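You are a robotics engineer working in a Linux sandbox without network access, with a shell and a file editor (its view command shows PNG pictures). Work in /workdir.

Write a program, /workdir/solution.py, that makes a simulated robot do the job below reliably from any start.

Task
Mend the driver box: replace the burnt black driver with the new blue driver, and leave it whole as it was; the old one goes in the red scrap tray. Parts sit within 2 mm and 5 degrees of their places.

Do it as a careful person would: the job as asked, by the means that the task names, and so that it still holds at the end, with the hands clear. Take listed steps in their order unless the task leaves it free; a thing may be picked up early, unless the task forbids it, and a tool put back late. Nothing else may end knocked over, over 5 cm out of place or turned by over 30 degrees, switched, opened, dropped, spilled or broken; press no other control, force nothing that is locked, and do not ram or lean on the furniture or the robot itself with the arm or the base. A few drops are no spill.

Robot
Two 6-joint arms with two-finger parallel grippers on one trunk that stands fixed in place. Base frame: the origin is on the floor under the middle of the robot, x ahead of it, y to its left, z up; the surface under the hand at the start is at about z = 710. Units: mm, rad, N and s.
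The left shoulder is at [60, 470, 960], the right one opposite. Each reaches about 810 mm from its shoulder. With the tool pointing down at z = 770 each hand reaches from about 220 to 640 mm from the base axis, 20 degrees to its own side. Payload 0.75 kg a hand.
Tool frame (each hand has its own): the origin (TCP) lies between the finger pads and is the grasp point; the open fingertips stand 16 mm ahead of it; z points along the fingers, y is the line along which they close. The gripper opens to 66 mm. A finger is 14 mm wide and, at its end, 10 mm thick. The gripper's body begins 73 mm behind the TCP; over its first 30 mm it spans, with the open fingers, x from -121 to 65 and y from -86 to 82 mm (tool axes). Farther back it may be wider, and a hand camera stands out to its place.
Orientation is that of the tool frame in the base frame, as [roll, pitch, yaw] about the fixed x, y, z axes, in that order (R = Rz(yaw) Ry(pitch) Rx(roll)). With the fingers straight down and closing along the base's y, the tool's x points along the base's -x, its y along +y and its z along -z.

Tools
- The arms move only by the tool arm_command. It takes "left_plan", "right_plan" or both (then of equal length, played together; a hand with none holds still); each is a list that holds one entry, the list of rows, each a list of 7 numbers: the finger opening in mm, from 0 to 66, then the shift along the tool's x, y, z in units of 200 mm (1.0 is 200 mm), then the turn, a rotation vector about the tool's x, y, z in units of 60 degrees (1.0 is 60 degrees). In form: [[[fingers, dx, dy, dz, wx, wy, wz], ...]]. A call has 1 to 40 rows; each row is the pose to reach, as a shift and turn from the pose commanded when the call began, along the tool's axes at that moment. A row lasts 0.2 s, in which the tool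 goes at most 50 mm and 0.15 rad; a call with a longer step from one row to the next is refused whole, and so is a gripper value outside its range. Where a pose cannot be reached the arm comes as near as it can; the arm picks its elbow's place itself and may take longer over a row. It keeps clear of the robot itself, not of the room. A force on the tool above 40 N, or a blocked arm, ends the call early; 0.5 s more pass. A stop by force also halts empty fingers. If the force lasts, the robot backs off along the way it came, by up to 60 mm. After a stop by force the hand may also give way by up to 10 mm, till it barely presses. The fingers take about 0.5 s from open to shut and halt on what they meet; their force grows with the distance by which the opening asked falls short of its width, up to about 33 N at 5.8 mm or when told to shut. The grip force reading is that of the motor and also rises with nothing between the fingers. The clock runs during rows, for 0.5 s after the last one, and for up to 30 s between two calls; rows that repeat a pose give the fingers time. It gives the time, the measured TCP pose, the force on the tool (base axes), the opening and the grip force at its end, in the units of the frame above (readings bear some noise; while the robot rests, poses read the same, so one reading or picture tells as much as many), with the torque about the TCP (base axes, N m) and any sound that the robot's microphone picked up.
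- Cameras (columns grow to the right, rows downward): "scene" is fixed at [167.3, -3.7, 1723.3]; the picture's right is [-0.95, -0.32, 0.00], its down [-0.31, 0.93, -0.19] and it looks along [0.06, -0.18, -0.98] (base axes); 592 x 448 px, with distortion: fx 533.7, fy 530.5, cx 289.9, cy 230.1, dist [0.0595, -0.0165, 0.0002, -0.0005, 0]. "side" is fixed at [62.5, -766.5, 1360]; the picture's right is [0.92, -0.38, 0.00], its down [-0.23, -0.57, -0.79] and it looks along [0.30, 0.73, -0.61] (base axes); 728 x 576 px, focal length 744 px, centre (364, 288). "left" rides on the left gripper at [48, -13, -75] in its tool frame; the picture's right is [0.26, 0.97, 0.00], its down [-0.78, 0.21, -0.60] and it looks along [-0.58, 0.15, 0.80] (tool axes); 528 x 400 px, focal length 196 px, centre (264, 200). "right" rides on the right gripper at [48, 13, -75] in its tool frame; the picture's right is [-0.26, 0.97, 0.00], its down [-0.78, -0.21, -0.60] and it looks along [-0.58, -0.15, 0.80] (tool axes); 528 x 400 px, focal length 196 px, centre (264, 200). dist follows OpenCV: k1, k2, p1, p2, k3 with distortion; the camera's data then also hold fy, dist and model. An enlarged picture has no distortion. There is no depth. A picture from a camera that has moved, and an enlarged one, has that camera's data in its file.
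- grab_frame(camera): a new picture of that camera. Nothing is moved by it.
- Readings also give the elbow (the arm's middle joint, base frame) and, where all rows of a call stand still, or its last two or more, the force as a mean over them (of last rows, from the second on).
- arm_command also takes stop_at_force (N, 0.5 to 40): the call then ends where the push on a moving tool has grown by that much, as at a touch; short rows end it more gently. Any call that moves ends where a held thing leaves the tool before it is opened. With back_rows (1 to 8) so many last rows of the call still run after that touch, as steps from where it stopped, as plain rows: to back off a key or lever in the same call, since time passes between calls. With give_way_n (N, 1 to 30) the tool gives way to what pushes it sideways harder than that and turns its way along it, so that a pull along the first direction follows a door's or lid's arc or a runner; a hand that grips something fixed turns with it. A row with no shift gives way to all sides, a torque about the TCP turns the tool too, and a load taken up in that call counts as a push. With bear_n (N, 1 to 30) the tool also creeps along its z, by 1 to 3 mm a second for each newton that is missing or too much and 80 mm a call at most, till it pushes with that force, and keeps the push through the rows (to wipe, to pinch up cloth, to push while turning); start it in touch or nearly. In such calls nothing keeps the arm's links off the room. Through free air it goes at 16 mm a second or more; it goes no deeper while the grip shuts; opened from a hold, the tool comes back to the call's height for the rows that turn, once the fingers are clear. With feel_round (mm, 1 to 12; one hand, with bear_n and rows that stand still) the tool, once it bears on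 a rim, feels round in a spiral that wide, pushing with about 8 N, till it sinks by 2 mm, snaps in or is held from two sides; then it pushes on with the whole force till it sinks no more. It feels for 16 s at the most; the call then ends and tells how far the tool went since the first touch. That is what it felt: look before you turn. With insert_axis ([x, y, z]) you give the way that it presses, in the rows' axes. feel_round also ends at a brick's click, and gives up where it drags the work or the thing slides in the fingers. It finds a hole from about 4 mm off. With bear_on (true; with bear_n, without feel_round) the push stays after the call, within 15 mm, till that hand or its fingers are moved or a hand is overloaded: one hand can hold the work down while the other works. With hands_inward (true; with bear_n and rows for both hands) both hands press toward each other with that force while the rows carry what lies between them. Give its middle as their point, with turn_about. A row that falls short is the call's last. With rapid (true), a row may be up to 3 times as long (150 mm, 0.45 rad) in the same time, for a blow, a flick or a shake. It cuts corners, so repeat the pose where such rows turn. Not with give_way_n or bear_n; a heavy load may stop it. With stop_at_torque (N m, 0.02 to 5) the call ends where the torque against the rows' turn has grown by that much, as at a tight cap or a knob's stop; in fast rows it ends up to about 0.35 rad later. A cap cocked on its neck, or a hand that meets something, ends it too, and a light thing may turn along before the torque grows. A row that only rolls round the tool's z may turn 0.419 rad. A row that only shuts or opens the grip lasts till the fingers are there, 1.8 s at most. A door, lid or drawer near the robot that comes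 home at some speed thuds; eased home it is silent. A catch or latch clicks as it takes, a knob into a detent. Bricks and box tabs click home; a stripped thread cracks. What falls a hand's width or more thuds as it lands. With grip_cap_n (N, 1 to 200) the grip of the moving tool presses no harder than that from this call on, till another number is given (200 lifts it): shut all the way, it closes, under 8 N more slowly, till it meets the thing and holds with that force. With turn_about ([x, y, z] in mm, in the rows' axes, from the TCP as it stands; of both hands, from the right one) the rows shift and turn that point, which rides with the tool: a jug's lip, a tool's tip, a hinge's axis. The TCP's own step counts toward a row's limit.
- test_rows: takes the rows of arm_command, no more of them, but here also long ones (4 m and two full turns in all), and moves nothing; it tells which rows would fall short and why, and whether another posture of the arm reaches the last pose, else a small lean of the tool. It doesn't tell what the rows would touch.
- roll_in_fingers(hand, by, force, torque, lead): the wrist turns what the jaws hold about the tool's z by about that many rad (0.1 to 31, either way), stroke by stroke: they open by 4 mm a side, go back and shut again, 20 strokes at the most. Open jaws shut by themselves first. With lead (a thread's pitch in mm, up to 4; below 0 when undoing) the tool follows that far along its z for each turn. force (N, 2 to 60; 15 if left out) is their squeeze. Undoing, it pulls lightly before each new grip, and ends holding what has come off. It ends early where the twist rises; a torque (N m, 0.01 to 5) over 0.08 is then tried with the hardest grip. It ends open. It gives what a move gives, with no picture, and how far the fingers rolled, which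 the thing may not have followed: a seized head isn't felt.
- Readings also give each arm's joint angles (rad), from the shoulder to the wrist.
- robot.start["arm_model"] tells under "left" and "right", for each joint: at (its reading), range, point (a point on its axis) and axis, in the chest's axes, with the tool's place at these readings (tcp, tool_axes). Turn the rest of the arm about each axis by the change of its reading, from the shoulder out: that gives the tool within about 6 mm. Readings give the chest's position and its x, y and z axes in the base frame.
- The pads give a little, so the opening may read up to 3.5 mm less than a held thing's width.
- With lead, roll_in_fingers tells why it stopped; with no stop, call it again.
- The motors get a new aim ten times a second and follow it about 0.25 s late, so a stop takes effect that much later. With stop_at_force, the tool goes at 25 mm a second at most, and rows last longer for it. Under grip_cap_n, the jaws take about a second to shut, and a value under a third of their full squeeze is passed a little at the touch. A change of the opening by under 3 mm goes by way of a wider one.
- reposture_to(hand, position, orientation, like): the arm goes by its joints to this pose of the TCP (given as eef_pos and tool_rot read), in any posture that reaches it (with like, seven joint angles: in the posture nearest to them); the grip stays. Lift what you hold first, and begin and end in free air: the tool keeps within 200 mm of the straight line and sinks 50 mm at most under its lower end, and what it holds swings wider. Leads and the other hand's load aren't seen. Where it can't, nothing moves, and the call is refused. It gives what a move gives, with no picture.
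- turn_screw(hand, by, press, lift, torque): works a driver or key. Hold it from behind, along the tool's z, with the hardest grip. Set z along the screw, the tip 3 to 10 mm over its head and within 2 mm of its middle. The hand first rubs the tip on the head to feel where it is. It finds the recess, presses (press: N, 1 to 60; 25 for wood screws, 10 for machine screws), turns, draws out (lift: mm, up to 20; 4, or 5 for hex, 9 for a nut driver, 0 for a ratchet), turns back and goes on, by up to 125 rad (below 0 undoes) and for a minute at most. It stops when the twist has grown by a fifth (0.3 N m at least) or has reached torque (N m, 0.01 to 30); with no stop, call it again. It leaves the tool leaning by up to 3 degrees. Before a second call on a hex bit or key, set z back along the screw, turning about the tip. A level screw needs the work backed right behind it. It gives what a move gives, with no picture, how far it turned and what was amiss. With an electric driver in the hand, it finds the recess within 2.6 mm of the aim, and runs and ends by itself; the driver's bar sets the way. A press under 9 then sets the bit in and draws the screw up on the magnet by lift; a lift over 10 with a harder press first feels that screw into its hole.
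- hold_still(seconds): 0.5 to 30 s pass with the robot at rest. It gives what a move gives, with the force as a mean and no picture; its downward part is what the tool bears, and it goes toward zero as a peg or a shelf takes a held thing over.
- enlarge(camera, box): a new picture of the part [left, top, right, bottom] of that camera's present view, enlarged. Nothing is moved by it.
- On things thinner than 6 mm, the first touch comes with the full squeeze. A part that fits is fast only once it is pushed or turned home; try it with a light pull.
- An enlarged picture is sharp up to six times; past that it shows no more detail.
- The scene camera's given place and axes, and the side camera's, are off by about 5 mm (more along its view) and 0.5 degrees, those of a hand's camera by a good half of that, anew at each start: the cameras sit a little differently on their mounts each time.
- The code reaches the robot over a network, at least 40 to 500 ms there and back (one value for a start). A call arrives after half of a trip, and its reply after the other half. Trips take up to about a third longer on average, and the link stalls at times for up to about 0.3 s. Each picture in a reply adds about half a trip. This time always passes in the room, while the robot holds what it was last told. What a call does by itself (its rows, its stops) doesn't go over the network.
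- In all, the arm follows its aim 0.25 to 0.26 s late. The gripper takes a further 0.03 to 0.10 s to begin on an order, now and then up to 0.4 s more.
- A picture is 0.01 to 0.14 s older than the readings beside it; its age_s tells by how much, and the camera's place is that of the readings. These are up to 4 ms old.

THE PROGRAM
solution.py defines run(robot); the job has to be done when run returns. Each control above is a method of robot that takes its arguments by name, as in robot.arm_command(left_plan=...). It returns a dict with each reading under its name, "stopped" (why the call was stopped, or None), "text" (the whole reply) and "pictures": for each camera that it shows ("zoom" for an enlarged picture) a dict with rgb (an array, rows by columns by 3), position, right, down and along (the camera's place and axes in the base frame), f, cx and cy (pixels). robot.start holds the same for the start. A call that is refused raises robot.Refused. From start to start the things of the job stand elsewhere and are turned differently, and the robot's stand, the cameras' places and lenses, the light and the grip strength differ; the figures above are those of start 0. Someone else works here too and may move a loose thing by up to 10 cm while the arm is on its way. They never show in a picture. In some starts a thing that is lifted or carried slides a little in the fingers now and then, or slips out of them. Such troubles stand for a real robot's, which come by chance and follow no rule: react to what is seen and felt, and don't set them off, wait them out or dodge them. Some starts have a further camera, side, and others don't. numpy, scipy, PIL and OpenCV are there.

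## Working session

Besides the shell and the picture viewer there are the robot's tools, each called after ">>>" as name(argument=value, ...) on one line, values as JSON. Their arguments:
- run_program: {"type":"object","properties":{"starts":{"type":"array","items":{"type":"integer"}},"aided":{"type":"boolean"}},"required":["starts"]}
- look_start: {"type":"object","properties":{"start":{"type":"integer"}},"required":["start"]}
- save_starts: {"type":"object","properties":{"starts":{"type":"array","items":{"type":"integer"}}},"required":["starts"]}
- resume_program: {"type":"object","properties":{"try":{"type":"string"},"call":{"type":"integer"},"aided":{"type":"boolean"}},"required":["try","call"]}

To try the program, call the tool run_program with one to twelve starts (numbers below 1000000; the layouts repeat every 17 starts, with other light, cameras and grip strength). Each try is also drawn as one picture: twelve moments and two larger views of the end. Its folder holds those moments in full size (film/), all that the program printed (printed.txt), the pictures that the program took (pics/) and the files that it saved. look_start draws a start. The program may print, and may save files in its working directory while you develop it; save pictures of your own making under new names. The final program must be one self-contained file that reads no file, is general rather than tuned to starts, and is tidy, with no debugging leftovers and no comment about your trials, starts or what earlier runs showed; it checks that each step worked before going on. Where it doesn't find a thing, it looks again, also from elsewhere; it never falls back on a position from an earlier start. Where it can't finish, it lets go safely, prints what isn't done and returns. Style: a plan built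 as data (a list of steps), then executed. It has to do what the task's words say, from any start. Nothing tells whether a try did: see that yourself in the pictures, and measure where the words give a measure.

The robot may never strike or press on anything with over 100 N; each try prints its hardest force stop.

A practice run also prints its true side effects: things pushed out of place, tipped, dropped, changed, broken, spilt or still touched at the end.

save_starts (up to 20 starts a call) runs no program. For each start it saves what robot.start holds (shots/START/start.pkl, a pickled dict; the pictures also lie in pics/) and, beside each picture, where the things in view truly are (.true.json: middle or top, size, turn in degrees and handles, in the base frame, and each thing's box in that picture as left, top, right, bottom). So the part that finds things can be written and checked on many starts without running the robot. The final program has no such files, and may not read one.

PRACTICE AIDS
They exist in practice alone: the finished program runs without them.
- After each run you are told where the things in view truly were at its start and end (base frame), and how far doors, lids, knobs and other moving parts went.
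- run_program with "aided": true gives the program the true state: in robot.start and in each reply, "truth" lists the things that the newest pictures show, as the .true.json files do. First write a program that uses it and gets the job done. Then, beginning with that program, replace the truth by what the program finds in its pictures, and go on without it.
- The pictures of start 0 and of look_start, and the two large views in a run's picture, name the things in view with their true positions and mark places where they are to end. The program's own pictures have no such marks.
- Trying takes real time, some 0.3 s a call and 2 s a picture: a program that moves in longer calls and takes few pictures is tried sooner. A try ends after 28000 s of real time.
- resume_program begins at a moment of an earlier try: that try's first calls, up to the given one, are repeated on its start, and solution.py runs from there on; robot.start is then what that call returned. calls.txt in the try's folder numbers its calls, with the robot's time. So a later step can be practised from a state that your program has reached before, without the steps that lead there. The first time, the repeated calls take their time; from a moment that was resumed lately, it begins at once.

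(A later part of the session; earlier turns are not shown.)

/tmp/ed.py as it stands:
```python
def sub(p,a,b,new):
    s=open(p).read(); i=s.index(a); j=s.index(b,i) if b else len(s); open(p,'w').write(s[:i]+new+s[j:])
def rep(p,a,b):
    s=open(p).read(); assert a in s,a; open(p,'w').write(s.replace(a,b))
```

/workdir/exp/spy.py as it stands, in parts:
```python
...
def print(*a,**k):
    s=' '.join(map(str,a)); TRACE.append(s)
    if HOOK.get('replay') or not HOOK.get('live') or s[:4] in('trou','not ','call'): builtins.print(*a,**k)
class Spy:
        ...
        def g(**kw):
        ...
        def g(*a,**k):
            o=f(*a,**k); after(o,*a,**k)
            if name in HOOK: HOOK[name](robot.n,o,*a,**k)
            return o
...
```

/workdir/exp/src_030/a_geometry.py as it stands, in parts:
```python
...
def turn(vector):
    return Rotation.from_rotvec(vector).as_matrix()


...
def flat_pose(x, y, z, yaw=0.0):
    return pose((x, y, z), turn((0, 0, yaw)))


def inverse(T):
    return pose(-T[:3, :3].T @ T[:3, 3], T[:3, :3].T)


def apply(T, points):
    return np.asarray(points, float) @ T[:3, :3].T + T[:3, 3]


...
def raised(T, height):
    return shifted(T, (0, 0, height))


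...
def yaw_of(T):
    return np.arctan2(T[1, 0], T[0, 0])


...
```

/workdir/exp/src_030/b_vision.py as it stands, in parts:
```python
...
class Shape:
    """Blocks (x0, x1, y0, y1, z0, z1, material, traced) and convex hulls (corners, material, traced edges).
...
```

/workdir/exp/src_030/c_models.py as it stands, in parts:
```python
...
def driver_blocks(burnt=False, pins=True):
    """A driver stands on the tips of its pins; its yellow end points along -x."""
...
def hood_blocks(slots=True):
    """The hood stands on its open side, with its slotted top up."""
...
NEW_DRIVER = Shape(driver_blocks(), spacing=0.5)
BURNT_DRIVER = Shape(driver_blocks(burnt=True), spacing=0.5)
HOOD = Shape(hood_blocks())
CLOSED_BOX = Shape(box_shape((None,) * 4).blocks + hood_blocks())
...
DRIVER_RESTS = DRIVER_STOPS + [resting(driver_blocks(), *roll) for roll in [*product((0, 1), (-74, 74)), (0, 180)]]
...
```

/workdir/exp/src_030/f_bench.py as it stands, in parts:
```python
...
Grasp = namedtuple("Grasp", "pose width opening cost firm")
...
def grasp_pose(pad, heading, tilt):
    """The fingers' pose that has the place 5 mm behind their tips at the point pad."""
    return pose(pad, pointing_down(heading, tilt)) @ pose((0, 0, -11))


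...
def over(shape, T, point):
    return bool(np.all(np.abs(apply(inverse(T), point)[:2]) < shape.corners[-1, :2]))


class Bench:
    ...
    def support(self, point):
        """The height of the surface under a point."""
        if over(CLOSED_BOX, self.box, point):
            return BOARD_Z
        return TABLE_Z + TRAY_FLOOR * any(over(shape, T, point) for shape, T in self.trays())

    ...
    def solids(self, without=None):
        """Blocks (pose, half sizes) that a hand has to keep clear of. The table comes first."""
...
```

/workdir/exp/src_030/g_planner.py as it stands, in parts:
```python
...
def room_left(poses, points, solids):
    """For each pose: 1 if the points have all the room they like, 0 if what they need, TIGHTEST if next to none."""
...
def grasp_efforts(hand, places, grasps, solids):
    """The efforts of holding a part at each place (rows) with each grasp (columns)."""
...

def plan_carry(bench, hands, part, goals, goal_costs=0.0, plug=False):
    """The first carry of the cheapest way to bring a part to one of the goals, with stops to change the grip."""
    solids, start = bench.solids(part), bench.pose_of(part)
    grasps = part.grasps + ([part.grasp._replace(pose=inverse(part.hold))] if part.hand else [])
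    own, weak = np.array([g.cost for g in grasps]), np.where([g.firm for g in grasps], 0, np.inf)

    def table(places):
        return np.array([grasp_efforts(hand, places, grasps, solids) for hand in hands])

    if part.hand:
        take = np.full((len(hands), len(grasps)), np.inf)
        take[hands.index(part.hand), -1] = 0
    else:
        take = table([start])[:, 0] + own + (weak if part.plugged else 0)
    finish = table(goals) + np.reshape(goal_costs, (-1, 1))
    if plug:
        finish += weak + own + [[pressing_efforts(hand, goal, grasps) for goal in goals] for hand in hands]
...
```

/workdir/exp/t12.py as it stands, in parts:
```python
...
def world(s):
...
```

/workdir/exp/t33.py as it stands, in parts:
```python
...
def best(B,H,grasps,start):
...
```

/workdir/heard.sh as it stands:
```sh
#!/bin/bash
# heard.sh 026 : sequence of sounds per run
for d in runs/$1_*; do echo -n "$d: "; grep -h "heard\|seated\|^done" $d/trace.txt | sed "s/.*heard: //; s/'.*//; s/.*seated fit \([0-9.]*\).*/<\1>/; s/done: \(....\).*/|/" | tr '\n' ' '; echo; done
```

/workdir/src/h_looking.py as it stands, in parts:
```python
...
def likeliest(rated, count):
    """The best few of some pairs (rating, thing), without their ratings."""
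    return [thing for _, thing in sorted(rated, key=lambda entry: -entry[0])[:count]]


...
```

>>> run_program(starts=[155,156,158,160,165,171,173,180], aided=true)

```text
start 155: the program ran to its end; ended at 471 s after 159 calls; force stops 0; side effects: none; picture: runs/033_start155/film.png
truly, at the start (base frame, mm): blue driver middle [355.0, 47.0, 768.0], turned -90.0 degrees; blue driver middle [355.0, 9.0, 768.0], turned -90.0 degrees; blue driver middle [481.0, -77.0, 722.0], turned 46.0 degrees; blue driver middle [355.0, -67.0, 768.0], turned -90.0 degrees; white slotted hood middle [355.0, -10.0, 770.0], turned -90.0 degrees; burnt black driver middle [355.0, -29.0, 768.0], turned -90.0 degrees; red scrap tray top [305.0, -210.0, 714.0], turned -90.0 degrees; green spares tray middle [305.0, 180.0, 714.0], turned -90.0 degrees; stepper driver box middle [355.0, -10.0, 736.0], turned -90.0 degrees; red scrap tray middle [305.0, -210.0, 722.0], turned -90.0 degrees; leaflet middle [660.0, -89.0, 843.0], turned -92.0 degrees
truly, at the end (base frame, mm): blue driver middle [355.0, 47.0, 768.0], turned -90.0 degrees; blue driver middle [355.0, 9.0, 768.0], turned -90.0 degrees; blue driver middle [352.0, -13.0, 767.0], turned -109.0 degrees; blue driver middle [355.0, -67.0, 768.0], turned -90.0 degrees; white slotted hood middle [427.0, 163.0, 727.0], turned -61.0 degrees; burnt black driver middle [305.0, -200.0, 726.0], turned -91.0 degrees; red scrap tray top [305.0, -210.0, 714.0], turned -90.0 degrees; red scrap tray middle [305.0, -210.0, 722.0], turned -90.0 degrees; green spares tray middle [305.0, 180.0, 714.0], turned -90.0 degrees; stepper driver box middle [355.0, -10.0, 736.0], turned -90.0 degrees
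trouble: the right arm stopped: lost it (injected)
trouble: the burnt driver slipped out of the fingers
trouble: the right arm stopped: lost it (injected)
trouble: the new driver slipped out of the fingers
trouble: no hand can carry the new driver from where it is
trouble: no hand can carry the new driver from where it is
trouble: no hand can carry the new driver from where it is
trouble: no hand can carry the new driver from where it is
trouble: no hand can carry the new driver from where it is
trouble: no hand can carry the new driver from where it is
not done: plug the new driver in; put the hood back; move the hands clear
calls 159 pics 67 robot time 471.2 real 713 cpu 110

start 156: the program ran to its end; ended at 613 s after 236 calls; force stops 0; side effects: none; picture: runs/033_start156/film.png
truly, at the start (base frame, mm): blue driver middle [305.0, 97.0, 768.0], turned -90.0 degrees; blue driver middle [305.0, 59.0, 768.0], turned -90.0 degrees; blue driver middle [430.0, 165.0, 722.0], turned 66.0 degrees; blue driver middle [305.0, -17.0, 768.0], turned -90.0 degrees; white slotted hood middle [305.0, 40.0, 770.0], turned -90.0 degrees; burnt black driver middle [305.0, 21.0, 768.0], turned -90.0 degrees; red scrap tray top [255.0, -160.0, 714.0], turned -90.0 degrees; stepper driver box middle [305.0, 40.0, 736.0], turned -90.0 degrees; red scrap tray middle [255.0, -160.0, 722.0], turned -90.0 degrees; green spares tray middle [255.0, 230.0, 714.0], turned -90.0 degrees; leaflet middle [597.0, 35.0, 843.0], turned -83.0 degrees
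truly, at the end (base frame, mm): blue driver middle [305.0, 97.0, 768.0], turned -90.0 degrees; blue driver middle [305.0, 59.0, 768.0], turned -90.0 degrees; blue driver middle [305.0, 21.0, 767.0], turned -90.0 degrees; blue driver middle [305.0, -17.0, 768.0], turned -90.0 degrees; white slotted hood middle [305.0, 40.0, 770.0], turned -90.0 degrees; burnt black driver middle [271.0, -157.0, 726.0], turned -151.0 degrees; red scrap tray top [255.0, -160.0, 714.0], turned -90.0 degrees; green spares tray middle [255.0, 230.0, 714.0], turned -90.0 degrees; red scrap tray middle [255.0, -160.0, 722.0], turned -90.0 degrees; stepper driver box middle [305.0, 40.0, 736.0], turned -90.0 degrees
trouble: the right arm stopped: lost it (injected)
trouble: the burnt driver slipped out of the fingers
trouble: the left arm stopped: lost it (injected)
trouble: the new driver slipped out of the fingers
trouble: the box is not where it was
trouble: the box is not where it was
calls 236 pics 80 robot time 613.2 real 996 cpu 179

start 158: the program ran to its end; ended at 3120 s after 826 calls; force stops 0; side effects: db driver2 on the floor; db burnt was dropped, not set down; picture: runs/033_start158/film.png
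truly, at the start (base frame, mm): blue driver middle [405.0, -3.0, 768.0], turned -90.0 degrees; blue driver middle [405.0, -41.0, 768.0], turned -90.0 degrees; blue driver middle [448.0, 95.0, 722.0], turned 3.0 degrees; blue driver middle [405.0, -117.0, 768.0], turned -90.0 degrees; white slotted hood middle [405.0, -60.0, 770.0], turned -90.0 degrees; burnt black driver middle [405.0, -79.0, 768.0], turned -90.0 degrees; red scrap tray top [355.0, -260.0, 714.0], turned -90.0 degrees; green spares tray middle [355.0, 130.0, 714.0], turned -90.0 degrees; stepper driver box middle [405.0, -60.0, 736.0], turned -90.0 degrees; red scrap tray middle [355.0, -260.0, 722.0], turned -90.0 degrees; leaflet middle [710.0, -148.0, 843.0], turned -86.0 degrees
truly, at the end (base frame, mm): blue driver middle [405.0, -3.0, 768.0], turned -90.0 degrees; blue driver middle [405.0, -41.0, 768.0], turned -90.0 degrees; blue driver middle [-214.0, 423.0, 12.0], turned 68.0 degrees; blue driver middle [405.0, -117.0, 768.0], turned -90.0 degrees; white slotted hood middle [490.0, -199.0, 727.0], turned -93.0 degrees; burnt black driver middle [371.0, -248.0, 722.0], turned 142.0 degrees; red scrap tray top [355.0, -260.0, 714.0], turned -90.0 degrees; red scrap tray middle [355.0, -260.0, 722.0], turned -90.0 degrees; green spares tray middle [355.0, 130.0, 714.0], turned -90.0 degrees; stepper driver box middle [405.0, -60.0, 736.0], turned -90.0 degrees
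trouble: the right arm stopped: stopped in row 13 (right hand): the held thing left the tool; the commanded pose is now the measured one
trouble: the hood slipped out of the fingers
trouble: the right arm stopped: lost it (injected)
trouble: the burnt driver slipped out of the fingers
trouble: the left arm stopped: lost it (injected)
trouble: the new driver slipped out of the fingers
trouble: the new driver is nowhere to be seen
trouble: the new driver is nowhere to be seen
trouble: the new driver is nowhere to be seen
trouble: the new driver is nowhere to be seen
trouble: the new driver is nowhere to be seen
trouble: the new driver is nowhere to be seen
trouble: the new driver is nowhere to be seen
trouble: the new driver is nowhere to be seen
trouble: the new driver is nowhere to be seen
trouble: the new driver is nowhere to be seen
trouble: the new driver is nowhere to be seen
trouble: the new driver is nowhere to be seen
not done: plug the new driver in; put the hood back; move the hands clear
calls 826 pics 636 robot time 3120.3 real 5213 cpu 2078

start 160: the program ran to its end; ended at 464 s after 108 calls; force stops 0; side effects: db burnt was dropped, not set down; picture: runs/033_start160/film.png
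truly, at the start (base frame, mm): blue driver middle [405.0, -3.0, 768.0], turned -90.0 degrees; blue driver middle [405.0, -41.0, 768.0], turned -90.0 degrees; blue driver middle [491.0, -83.0, 722.0], turned 146.0 degrees; blue driver middle [405.0, -117.0, 768.0], turned -90.0 degrees; white slotted hood middle [405.0, -60.0, 770.0], turned -90.0 degrees; burnt black driver middle [405.0, -79.0, 768.0], turned -90.0 degrees; red scrap tray top [355.0, -260.0, 714.0], turned -90.0 degrees; red scrap tray middle [355.0, -260.0, 722.0], turned -90.0 degrees; green spares tray middle [355.0, 130.0, 714.0], turned -90.0 degrees; stepper driver box middle [405.0, -60.0, 736.0], turned -90.0 degrees; leaflet middle [631.0, -68.0, 843.0], turned -89.0 degrees
truly, at the end (base frame, mm): blue driver middle [405.0, -3.0, 768.0], turned -90.0 degrees; blue driver middle [405.0, -41.0, 768.0], turned -90.0 degrees; blue driver middle [491.0, -83.0, 722.0], turned 146.0 degrees; blue driver middle [405.0, -117.0, 768.0], turned -90.0 degrees; white slotted hood middle [473.0, -335.0, 727.0], turned -90.0 degrees; burnt black driver middle [479.0, -149.0, 722.0], turned -115.0 degrees; red scrap tray top [355.0, -260.0, 714.0], turned -90.0 degrees; red scrap tray middle [355.0, -260.0, 722.0], turned -90.0 degrees; green spares tray middle [355.0, 130.0, 714.0], turned -90.0 degrees; stepper driver box middle [405.0, -60.0, 736.0], turned -90.0 degrees
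trouble: the right arm stopped: lost it (injected)
trouble: the burnt driver slipped out of the fingers
trouble: no hand can carry the burnt driver from where it is
trouble: no hand can carry the burnt driver from where it is
trouble: no hand can carry the burnt driver from where it is
trouble: no hand can carry the burnt driver from where it is
trouble: no hand can carry the burnt driver from where it is
trouble: no hand can carry the burnt driver from where it is
not done: put the burnt driver in the scrap tray; plug the new driver in; put the hood back; move the hands clear
calls 108 pics 53 robot time 464.0 real 805 cpu 209

start 165: the program ran to its end; ended at 703 s after 253 calls; force stops 0; side effects: none; picture: runs/033_start165/film.png
truly, at the start (base frame, mm): blue driver middle [355.0, 97.0, 768.0], turned -90.0 degrees; blue driver middle [355.0, 59.0, 768.0], turned -90.0 degrees; blue driver middle [455.0, 139.0, 722.0], turned -45.0 degrees; blue driver middle [355.0, -17.0, 768.0], turned -90.0 degrees; white slotted hood middle [355.0, 40.0, 770.0], turned -90.0 degrees; burnt black driver middle [355.0, 21.0, 768.0], turned -90.0 degrees; red scrap tray top [305.0, -160.0, 714.0], turned -90.0 degrees; green spares tray middle [305.0, 230.0, 714.0], turned -90.0 degrees; stepper driver box middle [355.0, 40.0, 736.0], turned -90.0 degrees; red scrap tray middle [305.0, -160.0, 722.0], turned -90.0 degrees; leaflet middle [629.0, -51.0, 843.0], turned -98.0 degrees
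truly, at the end (base frame, mm): blue driver middle [355.0, 97.0, 768.0], turned -90.0 degrees; blue driver middle [355.0, 59.0, 768.0], turned -90.0 degrees; blue driver middle [355.0, 21.0, 767.0], turned -90.0 degrees; blue driver middle [355.0, -17.0, 768.0], turned -90.0 degrees; white slotted hood middle [355.0, 40.0, 770.0], turned -90.0 degrees; burnt black driver middle [307.0, -159.0, 726.0], turned -90.0 degrees; red scrap tray top [305.0, -160.0, 714.0], turned -90.0 degrees; green spares tray middle [305.0, 230.0, 714.0], turned -90.0 degrees; red scrap tray middle [305.0, -160.0, 722.0], turned -90.0 degrees; stepper driver box middle [355.0, 40.0, 736.0], turned -90.0 degrees
trouble: the right arm stopped: lost it (injected)
trouble: the burnt driver slipped out of the fingers
trouble: the new driver is not where it was
trouble: the left arm stopped: lost it (injected)
trouble: the new driver slipped out of the fingers
calls 253 pics 97 robot time 702.5 real 1145 cpu 257

start 171: the program ran to its end; ended at 572 s after 202 calls; force stops 0; side effects: none; picture: runs/033_start171/film.png
truly, at the start (base frame, mm): blue driver middle [455.0, -3.0, 768.0], turned -90.0 degrees; blue driver middle [455.0, -41.0, 768.0], turned -90.0 degrees; blue driver middle [554.0, -67.0, 722.0], turned 93.0 degrees; blue driver middle [455.0, -117.0, 768.0], turned -90.0 degrees; white slotted hood middle [455.0, -60.0, 770.0], turned -90.0 degrees; burnt black driver middle [455.0, -79.0, 768.0], turned -90.0 degrees; red scrap tray top [405.0, -260.0, 714.0], turned -90.0 degrees; red scrap tray middle [405.0, -260.0, 722.0], turned -90.0 degrees; green spares tray middle [405.0, 130.0, 714.0], turned -90.0 degrees; stepper driver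 box middle [455.0, -60.0, 736.0], turned -90.0 degrees
truly, at the end (base frame, mm): blue driver middle [455.0, -3.0, 768.0], turned -90.0 degrees; blue driver middle [455.0, -41.0, 768.0], turned -90.0 degrees; blue driver middle [455.0, -79.0, 767.0], turned -90.0 degrees; blue driver middle [455.0, -117.0, 768.0], turned -90.0 degrees; white slotted hood middle [455.0, -60.0, 770.0], turned -90.0 degrees; burnt black driver middle [406.0, -251.0, 722.0], turned 150.0 degrees; red scrap tray top [405.0, -260.0, 714.0], turned -90.0 degrees; red scrap tray middle [405.0, -260.0, 722.0], turned -90.0 degrees; green spares tray middle [405.0, 130.0, 714.0], turned -90.0 degrees; stepper driver box middle [455.0, -60.0, 736.0], turned -90.0 degrees
trouble: the right arm stopped: lost it (injected)
trouble: the burnt driver slipped out of the fingers
trouble: the right arm stopped: lost it (injected)
trouble: the new driver slipped out of the fingers
trouble: the right arm stopped: stopped in row 1 (right hand): the held thing left the tool; the commanded pose is now the measured one
trouble: the hood slipped out of the fingers
calls 202 pics 93 robot time 572.4 real 1003 cpu 260

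start 173: the program ran to its end; ended at 342 s after 111 calls; force stops 0; side effects: db burnt was dropped, not set down; picture: runs/033_start173/film.png
truly, at the start (base frame, mm): blue driver middle [305.0, 97.0, 768.0], turned -90.0 degrees; blue driver middle [305.0, 59.0, 768.0], turned -90.0 degrees; blue driver middle [430.0, 165.0, 722.0], turned 66.0 degrees; blue driver middle [305.0, -17.0, 768.0], turned -90.0 degrees; white slotted hood middle [305.0, 40.0, 770.0], turned -90.0 degrees; burnt black driver middle [305.0, 21.0, 768.0], turned -90.0 degrees; red scrap tray top [255.0, -160.0, 714.0], turned -90.0 degrees; stepper driver box middle [305.0, 40.0, 736.0], turned -90.0 degrees; green spares tray middle [255.0, 230.0, 714.0], turned -90.0 degrees; red scrap tray middle [255.0, -160.0, 722.0], turned -90.0 degrees; leaflet middle [597.0, 36.0, 843.0], turned -83.0 degrees
truly, at the end (base frame, mm): blue driver middle [305.0, 97.0, 768.0], turned -90.0 degrees; blue driver middle [305.0, 59.0, 768.0], turned -90.0 degrees; blue driver middle [430.0, 165.0, 722.0], turned 66.0 degrees; blue driver middle [305.0, -17.0, 768.0], turned -90.0 degrees; white slotted hood middle [412.0, -170.0, 727.0], turned -90.0 degrees; burnt black driver middle [257.0, -88.0, 722.0], turned 126.0 degrees; red scrap tray top [255.0, -160.0, 714.0], turned -90.0 degrees; green spares tray middle [255.0, 230.0, 714.0], turned -90.0 degrees; red scrap tray middle [255.0, -160.0, 722.0], turned -90.0 degrees; stepper driver box middle [305.0, 40.0, 736.0], turned -90.0 degrees
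trouble: the right arm stopped: lost it (injected)
trouble: the burnt driver slipped out of the fingers
trouble: no hand can carry the burnt driver from where it is
trouble: no hand can carry the burnt driver from where it is
trouble: no hand can carry the burnt driver from where it is
trouble: no hand can carry the burnt driver from where it is
trouble: no hand can carry the burnt driver from where it is
trouble: no hand can carry the burnt driver from where it is
not done: put the burnt driver in the scrap tray; plug the new driver in; put the hood back; move the hands clear
calls 111 pics 52 robot time 342.0 real 538 cpu 95

start 180: the program ran to its end; ended at 811 s after 280 calls; force stops 0; side effects: none; picture: runs/033_start180/film.png
truly, at the start (base frame, mm): blue driver middle [405.0, 147.0, 768.0], turned -90.0 degrees; blue driver middle [405.0, 109.0, 768.0], turned -90.0 degrees; blue driver middle [504.0, 247.0, 722.0], turned 32.0 degrees; blue driver middle [405.0, 33.0, 768.0], turned -90.0 degrees; white slotted hood middle [405.0, 90.0, 770.0], turned -90.0 degrees; burnt black driver middle [405.0, 71.0, 768.0], turned -90.0 degrees; red scrap tray top [355.0, -110.0, 714.0], turned -90.0 degrees; red scrap tray middle [355.0, -110.0, 722.0], turned -90.0 degrees; green spares tray middle [355.0, 280.0, 714.0], turned -90.0 degrees; stepper driver box middle [405.0, 90.0, 736.0], turned -90.0 degrees; leaflet middle [735.0, -41.0, 843.0], turned -94.0 degrees
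truly, at the end (base frame, mm): blue driver middle [405.0, 147.0, 768.0], turned -90.0 degrees; blue driver middle [405.0, 109.0, 768.0], turned -90.0 degrees; blue driver middle [405.0, 71.0, 767.0], turned -90.0 degrees; blue driver middle [406.0, 30.0, 770.0], turned -91.0 degrees; white slotted hood middle [405.0, 90.0, 770.0], turned -90.0 degrees; burnt black driver middle [359.0, -120.0, 726.0], turned 138.0 degrees; red scrap tray top [355.0, -110.0, 714.0], turned -90.0 degrees; green spares tray middle [355.0, 280.0, 714.0], turned -90.0 degrees; red scrap tray middle [355.0, -110.0, 722.0], turned -90.0 degrees; stepper driver box middle [405.0, 90.0, 736.0], turned -90.0 degrees
trouble: the left arm stopped: lost it (injected)
trouble: the burnt driver slipped out of the fingers
trouble: the left arm stopped: lost it (injected)
trouble: the new driver slipped out of the fingers
trouble: the box is not where it was
trouble: the box is not where it was
calls 280 pics 101 robot time 810.5 real 1205 cpu 252
```

```bash
cd /workdir; cat brief.sh show.sh; ./heard.sh 033; grep -n -E "INJECT|loose|carry|heard|trouble|hold|push" runs/033_start180/trace.txt | sed -n 8,70p | cut -c1-190
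```

```text
#!/bin/bash
# brief.sh run [from to]: decisions and troubles only
awk -v a=${2:-0} -v b=${3:-9999} '{n=$1+0; if($1 ~ /^[0-9]+$/) last=n; if(last>=a && last<=b) print}' $(ls runs/$1/trace.txt runs/$1/printed.txt 2>/dev/null | sort -r | head -1) | grep "carry\|loose\|trouble\|done\|INJECT\|heard\|calls\|lost\|left the\|drag${4:+\|$4}" | sed 's/^ *//' | cut -c1-150
#!/bin/bash
# show.sh run from to [pattern to exclude]
awk -v a=$2 -v b=$3 '{n=$1+0; if($1 ~ /^[0-9]+$/) last=n; if(last>=a && last<=b) print}' $(ls runs/$1/trace.txt runs/$1/printed.txt 2>/dev/null | sort -r | head -1) | grep -v "pattern \(SP\|SC\|LE\)\|bias\|${4:-zzzz}" | sed "s/', '[^]]*\]/..]/" | cut -c1-190
runs/033_start155: | pop | | pop | 
runs/033_start156: | pop | | pop | snap <0.82> | snap | | 
runs/033_start158: | pop | | pop | thud 
runs/033_start160: | pop | | pop 
runs/033_start165: | pop | | pop thud | snap <0.81> | snap | | 
runs/033_start171: | pop | | pop | snap <0.85> | snap | | 
runs/033_start173: | pop | | pop thud 
runs/033_start180: | pop | | pop | snap <0.82> | snap | | 
74:   42 116.5 loose hood left True (310 123 710 y180 t0) [([304.0, 125.0, 727.0], 0.0, 0)]
81:   44 123.4 carry burnt driver left grasp (-4 0 31 y180 t150) firm True to (360 -115 714 y-60 t0) True
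90:   52 140.4 push 4 miss [-0.3 -0.3 1.2 | 0.2 0.1 0.1] w 11.7 Fz -4.4
91:   53 142.3 push 7 miss [0.5 -0.3 2.2 | 0.4 0.3 -0.2] w 11.7 Fz -5.4
92:   54 144.1 push 10 miss [0.8 -0.8 3.8 | 0.4 0.2 0.1] w 11.7 Fz -7.5
93:   [55] ['heard: pop'] None
94:   55 146.0 push 13 miss [9.3 -12.8 26.8 | -2.5 -2.2 -0.1] w 11.7 Fz -2.5
96:   56 147.6 carry burnt driver left grasp (-4 0 31 y180 t150) firm True to (360 -115 714 y-60 t0) True
97:   INJECT at row 2 of 15
99:trouble: the left arm stopped: lost it (injected)
100:trouble: the burnt driver slipped out of the fingers
117:   67 160.0 loose burnt driver scene True (409 47 765 y25 t68) [([397.0, 57.0, 767.0], -23.0, 69)]
145:   74 218.2 carry burnt driver left grasp (3 -5 31 y107 t150) firm False to (360 -110 714 y-150 t0) True
151:   78 247.8 loose burnt driver left True (410 47 762 y26 t69) [([397.0, 57.0, 767.0], -23.0, 69)]
156:   81 251.7 loose burnt driver left True (410 47 762 y27 t69) [([397.0, 57.0, 767.0], -23.0, 69)]
163:   89 268.5 push 4 miss [0.5 -0.8 1.8 | -0.1 -0.0 -0.0] w 12.7 Fz -3.9
164:   90 270.3 push 7 miss [1.2 -2.0 3.9 | -0.3 -0.2 -0.0] w 12.6 Fz -6.4
165:   91 272.2 push 10 miss [2.2 -4.1 6.6 | -0.7 -0.7 0.0] w 12.6 Fz -6.3
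167:   92 274.0 carry burnt driver left grasp (1 -5 31 y90 t150) firm False to (348 -110 714 y-180 t0) True
170:   94 282.9 carry burnt driver left grasp (1 -5 31 y90 t150) firm False to (370 -120 714 y-132 t0) True
179:  103 306.0 loose burnt driver left True (375 -126 714 y-131 t0) [([359.0, -120.0, 726.0], 228.0, 0)]
181:  103 306.0 carry new driver left grasp (1 0 30 y-0 t180) firm True to (410 70 755 y0 t0) True
185:  105 315.1 loose new driver left True (516 249 710 y123 t0) [([504.0, 247.0, 722.0], 122.0, 0), ([407.0, 29.0, 773.0], 0.0, 22)]
189:  107 318.5 loose new driver left True (516 249 710 y123 t0) [([504.0, 247.0, 722.0], 122.0, 0), ([407.0, 29.0, 773.0], 0.0, 22)]
196:  114 330.2 hold True [-0.1 -0.1 2.4 | 0.1 -0.2 -0.0]
197:  114 330.2 carry new driver left grasp (1 0 28 y0 t180) firm True to (410 70 755 y0 t0) True
198:   INJECT at row 11 of 24
200:trouble: the left arm stopped: lost it (injected)
201:trouble: the new driver slipped out of the fingers
211:  121 343.9 loose new driver scene True (643 241 721 y-104 t100) [([650.0, 240.0, 718.0], 76.0, 100), ([407.0, 29.0, 773.0], 0.0, 22)]
239:  128 378.5 carry new driver left grasp (-0 -10 3 y90 t60) firm False to (509 218 721 y-30 t100) False
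244:  131 406.9 loose new driver left True (645 242 721 y-104 t100) [([650.0, 240.0, 718.0], 76.0, 100), ([407.0, 29.0, 773.0], 0.0, 22)]
248:  133 410.0 loose new driver left True (645 242 721 y-104 t100) [([650.0, 240.0, 718.0], 76.0, 100), ([407.0, 29.0, 773.0], 0.0, 22)]
253:  138 418.4 hold True [-0.8 3.0 0.4 | 3.1 1.5 -0.5]
254:  138 418.4 carry new driver left grasp (1 -12 4 y88 t63) firm False to (509 218 721 y-30 t100) False
257:  140 439.2 hold True [-0.2 1.2 -1.3 | 0.2 0.7 -0.0]
264:  146 448.9 loose new driver left True (512 219 721 y-30 t100) [([508.0, 237.0, 718.0], 150.0, 100), ([407.0, 29.0, 773.0], 0.0, 22)]
265:  146 448.9 carry new driver left grasp (-0 -10 16 y-90 t120) firm False to (482 232 712 y150 t15) False
269:  148 465.1 loose new driver left True (512 225 721 y-30 t100) [([508.0, 237.0, 718.0], 150.0, 100), ([407.0, 29.0, 773.0], 0.0, 22)]
273:  150 467.8 loose new driver left True (512 225 721 y-30 t100) [([508.0, 237.0, 718.0], 150.0, 100), ([407.0, 29.0, 773.0], 0.0, 22)]
282:  159 482.0 hold True [-0.1 1.5 -0.6 | 0.2 -0.2 0.4]
283:  159 482.0 carry new driver left grasp (0 -11 16 y-91 t120) firm False to (482 232 712 y150 t15) False
286:  161 503.1 hold True [-0.0 2.6 -2.6 | -1.5 -0.1 0.3]
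295:  169 515.6 loose new driver left True (483 231 710 y150 t0) [([470.0, 226.0, 722.0], 150.0, 0), ([407.0, 29.0, 773.0], 0.0, 22)]
296:  169 515.6 carry new driver left grasp (1 0 30 y-0 t180) firm True to (410 70 755 y0 t0) True
300:  171 523.8 loose new driver left True (480 227 710 y150 t0) [([470.0, 226.0, 722.0], 150.0, 0), ([407.0, 29.0, 773.0], 0.0, 22)]
304:  173 527.0 loose new driver left True (480 227 710 y149 t0) [([470.0, 226.0, 722.0], 150.0, 0), ([407.0, 29.0, 773.0], 0.0, 22)]
309:  178 535.5 hold True [0.8 -0.1 -1.0 | -0.1 0.2 0.2]
310:  178 535.5 carry new driver left grasp (0 0 31 y-0 t180) firm True to (410 70 755 y0 t0) True
313:  180 543.0 hold True [1.0 -0.1 -0.7 | -0.1 -0.1 0.1]
320:trouble: the box is not where it was
342:  186 561.3 carry new driver left grasp (0 0 31 y-0 t180) firm True to (410 70 755 y0 t0) True
346:  189 577.3 hold True [0.7 -0.0 -1.8 | -0.0 0.7 0.1]
353:trouble: the box is not where it was
375:  195 597.3 carry new driver left grasp (-0 0 32 y-0 t179) firm True to (515 159 710 y90 t0) False
379:  198 617.3 hold True [-0.3 -0.2 -3.8 | -0.2 2.6 0.0]
386:  204 626.8 loose new driver left True (516 159 710 y90 t0) [([503.0, 156.0, 722.0], 90.0, 0), ([407.0, 29.0, 773.0], 0.0, 22)]
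387:  204 626.8 carry new driver left grasp (1 0 30 y180 t180) firm True to (410 70 755 y0 t0) True
391:  206 636.5 loose new driver left True (516 151 710 y90 t0) [([503.0, 156.0, 722.0], 90.0, 0), ([407.0, 29.0, 773.0], 0.0, 22)]
395:  208 639.7 loose new driver left True (516 150 710 y90 t0) [([503.0, 156.0, 722.0], 90.0, 0), ([407.0, 29.0, 773.0], 0.0, 22)]
400:  213 648.2 hold True [-0.6 0.0 0.2 | -0.1 -0.7 0.3]
401:  213 648.2 carry new driver left grasp (2 -0 30 y180 t179) firm True to (410 70 755 y0 t0) True
404:  215 654.0 hold True [-0.8 -0.2 0.5 | -0.8 -0.1 0.2]
```

```bash
cd /workdir && for s in 155 160 173; do echo == $s; grep -E "loose (burnt|new)|pattern (LEAF|SCRAP)|carry (burnt|new)|trouble" runs/033_start$s/trace.txt | tail -n +3 | cut -c1-170 | head -24; done; ls -la runs/033_start1{55,60,73}/log.pkl
```

```text
== 155
   16  45.7 pattern SCRAP_PATTERN [('0.54', '(310 -210 710 y-180 t0)')]
   16  45.7 pattern LEAFLET_PATTERN [('0.51', '(570 -90 710 y-3 t0)')]
   16  45.7 pattern LEAFLET_PATTERN [('0.40', '(570 -90 710 y-3 t0)')]
   16  45.7 pattern LEAFLET_PATTERN [('0.41', '(575 -90 710 y0 t0)')]
   19  58.6 loose new driver scene True (485 -83 710 y137 t0) [([481.0, -77.0, 722.0], 136.0, 0)]
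   46 124.7 carry burnt driver right grasp (2 0 31 y180 t175) firm True to (310 -210 714 y0 t0) True
   57 146.8 carry burnt driver right grasp (2 0 31 y180 t175) firm True to (310 -210 714 y0 t0) True
trouble: the right arm stopped: lost it (injected)
trouble: the burnt driver slipped out of the fingers
   63 158.6 loose burnt driver scene True (356 -52 752 y1 t0) [([353.0, -46.0, 765.0], 1.0, 2)]
   69 184.0 pattern SCRAP_PATTERN [('0.72', '(310 -210 710 y-180 t0)')]
   69 184.0 pattern SCRAP_PATTERN [('0.39', '(310 -210 710 y-174 t0)')]
   69 184.0 pattern SCRAP_PATTERN [('0.53', '(315 -210 710 y-180 t0)')]
   69 184.0 pattern LEAFLET_PATTERN [('0.52', '(570 -90 710 y-3 t0)')]
   69 184.0 pattern LEAFLET_PATTERN [('0.40', '(585 -90 710 y6 t0)')]
   69 184.0 pattern LEAFLET_PATTERN [('0.43', '(585 -90 710 y6 t0)')]
   69 184.0 carry burnt driver right grasp (1 1 31 y-90 t175) firm False to (310 -210 714 y0 t0) True
   72 194.8 loose burnt driver right True (358 -51 752 y2 t0) [([353.0, -46.0, 765.0], 1.0, 2)]
   75 199.0 loose burnt driver right True (360 -53 752 y2 t0) [([353.0, -46.0, 765.0], 1.0, 2)]
   81 212.5 carry burnt driver right grasp (1 1 31 y-90 t175) firm False to (310 -210 714 y0 t0) True
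   83 218.2 pattern SCRAP_PATTERN [('0.55', '(315 -220 710 y-96 t0)')]
   89 227.5 loose burnt driver right True (309 -210 714 y-0 t0) [([305.0, -200.0, 726.0], -1.0, 0)]
   89 227.5 carry new driver right grasp (1 0 30 y180 t180) firm True to (359 -34 755 y1 t0) True
   91 234.0 loose new driver right True (482 -82 710 y138 t0) [([481.0, -77.0, 722.0], 136.0, 0)]
== 160
   17  53.7 pattern SCRAP_PATTERN [('0.67', '(350 -250 710 y-180 t0)')]
   17  53.7 pattern LEAFLET_PATTERN [('0.59', '(525 -70 710 y0 t0)')]
   17  53.7 pattern LEAFLET_PATTERN [('0.46', '(540 -75 710 y3 t0)')]
   17  53.7 pattern LEAFLET_PATTERN [('0.43', '(540 -75 710 y3 t0)')]
   20  68.3 loose new driver scene True (485 -84 710 y-124 t0) [([491.0, -83.0, 722.0], 236.0, 0)]
   40 122.5 carry burnt driver right grasp (2 0 31 y180 t175) firm True to (350 -260 714 y0 t0) True
   50 142.3 carry burnt driver right grasp (2 0 31 y180 t175) firm True to (350 -260 714 y0 t0) True
trouble: the right arm stopped: lost it (injected)
trouble: the burnt driver slipped out of the fingers
   56 154.1 loose burnt driver scene True (473 -150 735 y154 t180) [([479.0, -149.0, 722.0], -25.0, 180)]
   62 180.2 pattern SCRAP_PATTERN [('0.84', '(350 -260 710 y-180 t0)')]
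   62 180.2 pattern SCRAP_PATTERN [('0.41', '(340 -250 710 y-6 t0)')]
   62 180.2 pattern SCRAP_PATTERN [('0.64', '(345 -250 710 y-180 t0)')]
   62 180.2 pattern LEAFLET_PATTERN [('0.59', '(525 -70 710 y0 t0)')]
   62 180.2 pattern LEAFLET_PATTERN [('0.46', '(540 -80 710 y6 t0)')]
   62 180.2 pattern LEAFLET_PATTERN [('0.42', '(535 -75 710 y3 t0)')]
trouble: no hand can carry the burnt driver from where it is
   65 212.0 loose burnt driver scene True (471 -150 735 y154 t180) [([479.0, -149.0, 722.0], -25.0, 180)]
   71 234.9 pattern SCRAP_PATTERN [('0.84', '(350 -260 710 y-180 t0)')]
   71 234.9 pattern SCRAP_PATTERN [('0.43', '(340 -250 710 y-180 t0)')]
   71 234.9 pattern SCRAP_PATTERN [('0.66', '(350 -250 710 y-180 t0)')]
   71 234.9 pattern LEAFLET_PATTERN [('0.59', '(525 -70 710 y0 t0)')]
   71 234.9 pattern LEAFLET_PATTERN [('0.45', '(535 -75 710 y6 t0)')]
   71 234.9 pattern LEAFLET_PATTERN [('0.42', '(535 -75 710 y3 t0)')]
== 173
   16  38.9 pattern SCRAP_PATTERN [('0.45', '(265 -150 710 y-174 t0)')]
   16  38.9 pattern LEAFLET_PATTERN [('0.59', '(510 30 710 y6 t0)')]
   16  38.9 pattern LEAFLET_PATTERN [('0.47', '(510 30 710 y6 t0)')]
   16  38.9 pattern LEAFLET_PATTERN [('0.56', '(525 30 710 y9 t0)')]
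   19  54.2 loose new driver scene True (437 169 710 y156 t0) [([430.0, 165.0, 722.0], 156.0, 0)]
   41 107.5 carry burnt driver right grasp (2 0 31 y180 t175) firm True to (265 -150 714 y0 t0) True
   53 136.4 carry burnt driver right grasp (2 0 31 y180 t175) firm True to (265 -150 714 y0 t0) True
trouble: the right arm stopped: lost it (injected)
trouble: the burnt driver slipped out of the fingers
   59 148.0 loose burnt driver scene True (266 -82 710 y-144 t0) [([257.0, -88.0, 722.0], 216.0, 0)]
   65 171.1 pattern SCRAP_PATTERN [('0.79', '(265 -155 710 y-180 t0)')]
   65 171.1 pattern SCRAP_PATTERN [('0.53', '(260 -150 710 y-180 t0)')]
   65 171.1 pattern SCRAP_PATTERN [('0.41', '(275 -150 710 y-180 t0)')]
   65 171.1 pattern LEAFLET_PATTERN [('0.59', '(510 30 710 y6 t0)')]
   65 171.1 pattern LEAFLET_PATTERN [('0.48', '(515 30 710 y6 t0)')]
   65 171.1 pattern LEAFLET_PATTERN [('0.57', '(525 30 710 y9 t0)')]
trouble: no hand can carry the burnt driver from where it is
   68 183.2 loose burnt driver scene True (265 -83 710 y-144 t0) [([257.0, -88.0, 722.0], 216.0, 0)]
   74 204.8 pattern SCRAP_PATTERN [('0.80', '(265 -155 710 y-180 t0)')]
   74 204.8 pattern SCRAP_PATTERN [('0.53', '(265 -150 710 y-174 t0)')]
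   74 204.8 pattern SCRAP_PATTERN [('0.43', '(270 -145 710 y-174 t0)')]
   74 204.8 pattern LEAFLET_PATTERN [('0.59', '(510 30 710 y6 t0)')]
   74 204.8 pattern LEAFLET_PATTERN [('0.48', '(515 30 710 y6 t0)')]
   74 204.8 pattern LEAFLET_PATTERN [('0.56', '(525 30 710 y9 t0)')]
-rw-r--r-- 1 agent agent 51376969 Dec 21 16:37 runs/033_start155/log.pkl
-rw-r--r-- 1 agent agent 41669316 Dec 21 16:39 runs/033_start160/log.pkl
-rw-r--r-- 1 agent agent 41054870 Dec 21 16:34 runs/033_start173/log.pkl
```

```bash
cd /workdir && cat exp/t12.py exp/ld.py src/d_kinematics.py; ls shots | tr '\n' ' '
```

```text
exec(open('exp/ld.py').read())
import json
def tru(s):
    T={}
    for f in glob.glob(f'shots/{s}/pics/*.true.json')+glob.glob(f'shots/{s+17}/pics/*.true.json')+glob.glob(f'shots/{s+34}/pics/*.true.json'):
        for t in json.load(open(f))['things']:
            if 'centre' in t and not(t['name']=='blue driver' and t['centre'][2]>750): T[t['name']]=t
    return T
class R: pass
def world(s):
    t=tru(s); r=R(); r.start=pickle.load(open(f'shots/{s}/start.pkl','rb')); H=[Hand(r,k) for k in ('left','right')]; B=Bench()
    P=lambda n,z:flat_pose(*t[n]['centre'][:2],z,np.radians(t[n]['yaw']+90))
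    B.box=P('stepper driver box',752); B.scrap_tray=P('red scrap tray',710); B.spares_tray=P('green spares tray',710)
    B.leaflet=P('leaflet',710)@pose((-96,0,0)) if 'leaflet' in t else (flat_pose(610,-30,710,-.15) if s%17==6 else flat_pose(t['blue driver']['centre'][0]+50,0,710))
    B.spare.pose=P('blue driver',t['blue driver']['foot_top_z'][0])
    if s%17==6: B.spare.pose=flat_pose(548,242,710,np.radians(92))@DRIVER_STOPS[1]
    bx,by=B.box[:2,3]; B.table=np.array([(x,y) for x in np.arange(220,620,35.) for y in np.arange(-455,456,35.) if x>bx-165 and abs(y-by+40)<365])
    return B,H,t
def desc(c): 
    T=c.place@c.grasp.pose; g=c.grasp.pose
    return '%s head %4.0f tilt %3.0f firm %d -> %s yaw %4.0f up %.1f final %d'%(c.hand.side[0],np.degrees(np.arctan2(g[1,1],g[0,1]))-90,np.degrees(np.arctan2(g[2,0],-g[2,2])),c.grasp.firm,np.round(c.place[:2,3]),np.degrees(yaw_of(c.place)),c.place[2,2],c.final)
if __name__=='__main__':
  import sys
  for s in [int(a) for a in sys.argv[1:]] or range(17):
    B,H,t=world(s); t0=time.time(); print('start',s,'leaflet' in t)
    def do(p,goals,costs=0,plug=False):
        for i in range(4):
            try: c=plan_carry(B,H,p,goals,costs,plug)
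            except Trouble as e: print('   ',e); return
            print('   ',p.name[:5],desc(c),'| dip margins %.2f %.2f'%tuple(c.hand.chain.most_dip-c.hand.chain.joints(c.hand.as_read(T@c.grasp.pose))[1] for T in (B.pose_of(p),c.place)),'w%.0f tilts %.0f %.0f'%(c.grasp.width,*[np.degrees(np.arcsin((T@c.grasp.pose)[2,0])) for T in (B.pose_of(p),c.place)]),'strain %.2f %.2f'%tuple(c.hand.chain.strain(c.hand.as_read(T@c.grasp.pose)) for T in (B.pose_of(p),c.place))); p.plugged=False; p.pose=B.settled(p,c.place)
            if c.final: return
    g=free_places(B,B.hood,B.hood.stops[:1],60); d=np.array([length(T[:2,3]-B.spare.pose[:2,3]) for T in g]); 
    do(B.hood,g,np.maximum(0,190-d)/40+np.array([length(T[:2,3]-B.box[:2,3])/300+max(0,170-abs(T[1,3]))/100 for T in g]))
    B.slots=('good',None,'good','good'); B.burnt.home=B.spare.home=pose((0,-19,3)); B.burnt.plugged=True
    do(B.burnt,[B.scrap_tray@flat_pose(x,y,4,a) for x in (-12,0,12) for y in (-15,0,15) for a in np.radians(range(0,360,30))])
    do(B.spare,[B.box@B.spare.home],0,True); B.spare.plugged=True
    do(B.hood,[B.box,B.box@flat_pose(0,0,0,np.pi)],0,True); print('    %.1fs'%(time.time()-t0))
import pickle,time,glob,sys
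for f in sorted(glob.glob('src/[a-z]_*.py'))+['exp/dev.py']: exec(open(f).read())
_s=open('exp/pm.py').read(); exec(_s[_s.index('def draw'):])
# ---------------------------------------------------------------- the arms' kinematics

DOWN = np.diag([-1.0, 1.0, -1.0])


def pointing_down(heading=0.0, tilt=0.0):
    """A tool orientation: the hand camera looks along heading, and tilt swings the fingers that way too."""
    return turn((0, 0, heading)) @ DOWN @ turn((0, -tilt, 0))


class Chain:
    """An arm with a ball wrist, elbow up. Its joints: swing, shoulder, elbow, forearm roll, wrist, hand roll."""

    FLANGE = turn((0, -np.pi / 2, 0)) @ DOWN

    def __init__(self, start, side):
        model = start["arm_model"][side]
        chest = pose(start["chest position"], np.array(start["chest axes"], float).T)
        _, shoulder, _, elbow, _, wrist, _ = apply(chest, model["point"])
        self.shoulder = shoulder
        self.upper_arm, self.forearm = length(elbow - shoulder), length(wrist - elbow)
        self.hand = length(apply(chest, model["tcp"]) - wrist)
        self.most_bend, self.most_roll = model["range"][5][1], model["range"][6][1]
        self.most_dip = np.arcsin((shoulder - elbow)[2] / self.upper_arm) + model["range"][1][1] - model["at"][1]

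    def span(self, T):
        return T[..., :3, 3] - self.hand * T[..., :3, 2] - self.shoulder

    def joints(self, T):
        """The joint angles for one tool pose or an array of them."""
        x, y, z = np.moveaxis(self.span(T), -1, 0)
        a, b = self.upper_arm, self.forearm
        elbow = np.arccos(np.clip((x * x + y * y + z * z - a * a - b * b) / (2 * a * b), -1, 0.9995))
        swing = np.arctan2(y, x)
        shoulder = -np.arctan2(z, np.hypot(x, y)) - np.arctan2(b * np.sin(elbow), a + b * np.cos(elbow))
        forearm = Rotation.from_euler("ZY", np.stack([swing, shoulder + elbow], -1)).as_matrix()
        M = np.swapaxes(forearm, -1, -2) @ T[..., :3, :3] @ self.FLANGE.T
        wrist = np.arctan2(M[..., 1, 0], -M[..., 2, 0]), np.arccos(np.clip(M[..., 0, 0], -1, 1))
        return np.stack([swing, shoulder, elbow, *wrist, np.arctan2(M[..., 0, 1], M[..., 0, 2])], -1)

    def forward(self, joints):
        """The tool's pose and its Jacobian (mm, rad)."""
        R, point, axes, points = np.eye(3), self.shoulder, [], []
        links = (0, self.upper_arm, self.forearm, 0, 0, self.hand)
        for axis, angle, link in zip(np.eye(3)[[2, 1, 1, 0, 1, 0]], joints, links):
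            axes.append(R @ axis)
            points.append(point)
            R = R @ turn(axis * angle)
            point = point + link * R[:, 0]
        return pose(point, R @ self.FLANGE), np.hstack([np.cross(axes, point - np.array(points)), axes]).T

    def strain(self, T):
        """0 for an easy pose, 1 at the bounds of what the arm does well, more beyond them."""
        span = np.linalg.norm(self.span(T), axis=-1)
        _, dip, _, twist, bend, roll = np.moveaxis(self.joints(T), -1, 0)
        full = self.upper_arm + self.forearm
        return np.max([(span - full + 66) / 52, (290 - span) / 80, (dip - self.most_dip + 0.25) / 0.22,
                       (np.abs(twist) - 0.8) / 0.7, (0.7 - bend) / 0.4, (bend - self.most_bend + 0.4) / 0.28,
                       (np.abs(roll) - self.most_roll + 0.6) / 0.42, np.zeros_like(span)], axis=0)


0 1 10 11 12 13 14 15 16 17 18 19 2 20 21 22 23 24 25 26 27 28 29 3 30 31 32 33 4 40 5 57 6 7 74 8 9 
```

```bash
cd /workdir && python - <<'E'
exec(open('exp/ed.py').read())
p='src/g_planner.py'
rep(p,"def plan_carry(",'''def pinches(T):
    """Grasps for a driver at a pose in a cramped place: by what is uppermost of it, from any side."""
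    points, grasps = apply(T, DRIVER_OUTLINE.points), []
    top = apply(T, NEW_DRIVER.points)[:, 2].max()
    for depth, heading in product((6.0, 10.0), np.radians(range(-180, 180, 10))):
        axes = turn((0, 0, heading))
        upper = points[points[:, 2] > top - depth - 2] @ axes
        middle = axes @ (upper.min(0) + upper.max(0)) / 2
        opening = 2 * np.ceil(np.ptp(upper[:, 1]) / 2 + 3)
        askew = np.arccos(np.abs(axes[:, 1] @ T[:3, :3]).max())
        for tilt in np.radians(range(-40, 41, 10)):
            pad = *middle[:2], top - depth + 5 * np.cos(tilt) + 5 * abs(np.sin(tilt))
            cost = 7 + 4 * askew + 2 * tilt ** 2 - 0.3 * depth
            grasps.append(Grasp(inverse(T) @ grasp_pose(pad, heading, tilt), 12.9, opening, cost, False))
    return grasps


def plan_carry(''')
rep(p,'''    grasps = part.grasps + ([part.grasp._replace(pose=inverse(part.hold))] if part.hand else [])
''','''    grasps = part.grasps + ([part.grasp._replace(pose=inverse(part.hold))] if part.hand else [])
    if part is not bench.hood and not part.hand and not part.plugged:
        spare = pinches(start)
        costs = np.min([grasp_efforts(hand, [start], spare, solids)[0] for hand in hands], 0)
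        grasps += likeliest(((-cost - g.cost, g) for cost, g in zip(costs, spare) if np.isfinite(cost)), 30)
''')
rep('src/c_models.py',"HOOD = Shape(hood_blocks())","DRIVER_OUTLINE = Shape([block[:7] + (True,) for block in driver_blocks()])\nHOOD = Shape(hood_blocks())")
E
cat > exp/t55.py <<'E'
__name__='x'; exec(open('exp/t12.py').read())
rng=np.random.default_rng(int(sys.argv[1])); N=int(sys.argv[2]); stat={}
W={s:world(s) for s in range(17)}
for n in range(N):
    s=rng.integers(17); B,H,t=W[s]; B.hood.plugged=False; B.slots=('good',None,'good','good'); p=B.burnt
    k=rng.choice([0,0,0,0,1,2,1,2,3,4,9,9]); onbox=rng.random()<.3
    for _ in range(200):
        xy=rng.uniform(-1,1,2)*((45,90) if onbox else (115,160)); P=apply(B.box,(*xy,0))
        if over(CLOSED_BOX,B.box,P)!=onbox: continue
        T=flat_pose(*P[:2],B.support(P),rng.uniform(-3.2,3.2))@DRIVER_RESTS[k]
        pts=np.c_[DRIVER_OUTLINE.points[::9],np.zeros((len(DRIVER_OUTLINE.points[::9]),1)),np.ones((len(DRIVER_OUTLINE.points[::9]),1))]
        S=B.solids(p)
        if onbox:
            S=S[:3]+S[4:]
            if -30<xy[0]<52: T=raised(T,6)
        if room_left([raised(T,.6)],pts,S)[0]>=0: break
    else: continue
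    S=B.solids(p); best=[]
    for G in p.grasps,pinches(T):
        best.append(min((grasp_efforts(h,[T],G,S)[0]+[g.cost for g in G]).min() for h in H))
    key=('box' if onbox else 'table','up' if k==0 else 'down' if k==9 else 'side'); stat.setdefault(key,[]).append(np.isfinite(best[0])+2*np.isfinite(min(best))*(not np.isfinite(best[0])))
    if not np.isfinite(min(best)): print(s,key,xy.round(),B.box[:2,3].round(),'leaf',B.leaflet[0,3].round()-B.box[0,3].round(),'yaw %.0f'%np.degrees(yaw_of(T)))
for k in sorted(stat): print(k,'none/normal/pinch',np.bincount(stat[k],minlength=3))
E
time python exp/t55.py 0 500
```

```text
1 ('table', 'down') [74. -6.] [455. -60.] leaf 149.0 yaw -98
16 ('table', 'down') [-70.  60.] [305. -60.] leaf 194.0 yaw 95
1 ('table', 'side') [97. 60.] [455. -60.] leaf 149.0 yaw 63
9 ('table', 'down') [91. 86.] [455. -60.] leaf 164.0 yaw 142
9 ('table', 'side') [82. 57.] [455. -60.] leaf 164.0 yaw -54
3 ('table', 'up') [ -56. -129.] [305.  40.] leaf 197.0 yaw -117
1 ('table', 'side') [92. 29.] [455. -60.] leaf 149.0 yaw 72
8 ('table', 'side') [78. 92.] [455. -60.] leaf 216.0 yaw -140
9 ('table', 'up') [75. 49.] [455. -60.] leaf 164.0 yaw 112
11 ('table', 'down') [ 70. -20.] [455. -10.] leaf 208.0 yaw 85
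('box', 'down') none/normal/pinch [ 0 17  1]
('box', 'side') none/normal/pinch [ 0 36 34]
('box', 'up') none/normal/pinch [ 0 43  0]
('table', 'down') none/normal/pinch [ 4 53  9]
('table', 'side') none/normal/pinch [  4 118  66]
('table', 'up') none/normal/pinch [  2 108   5]
real	1m26.340s
user	1m25.271s
sys	0m1.020s
```

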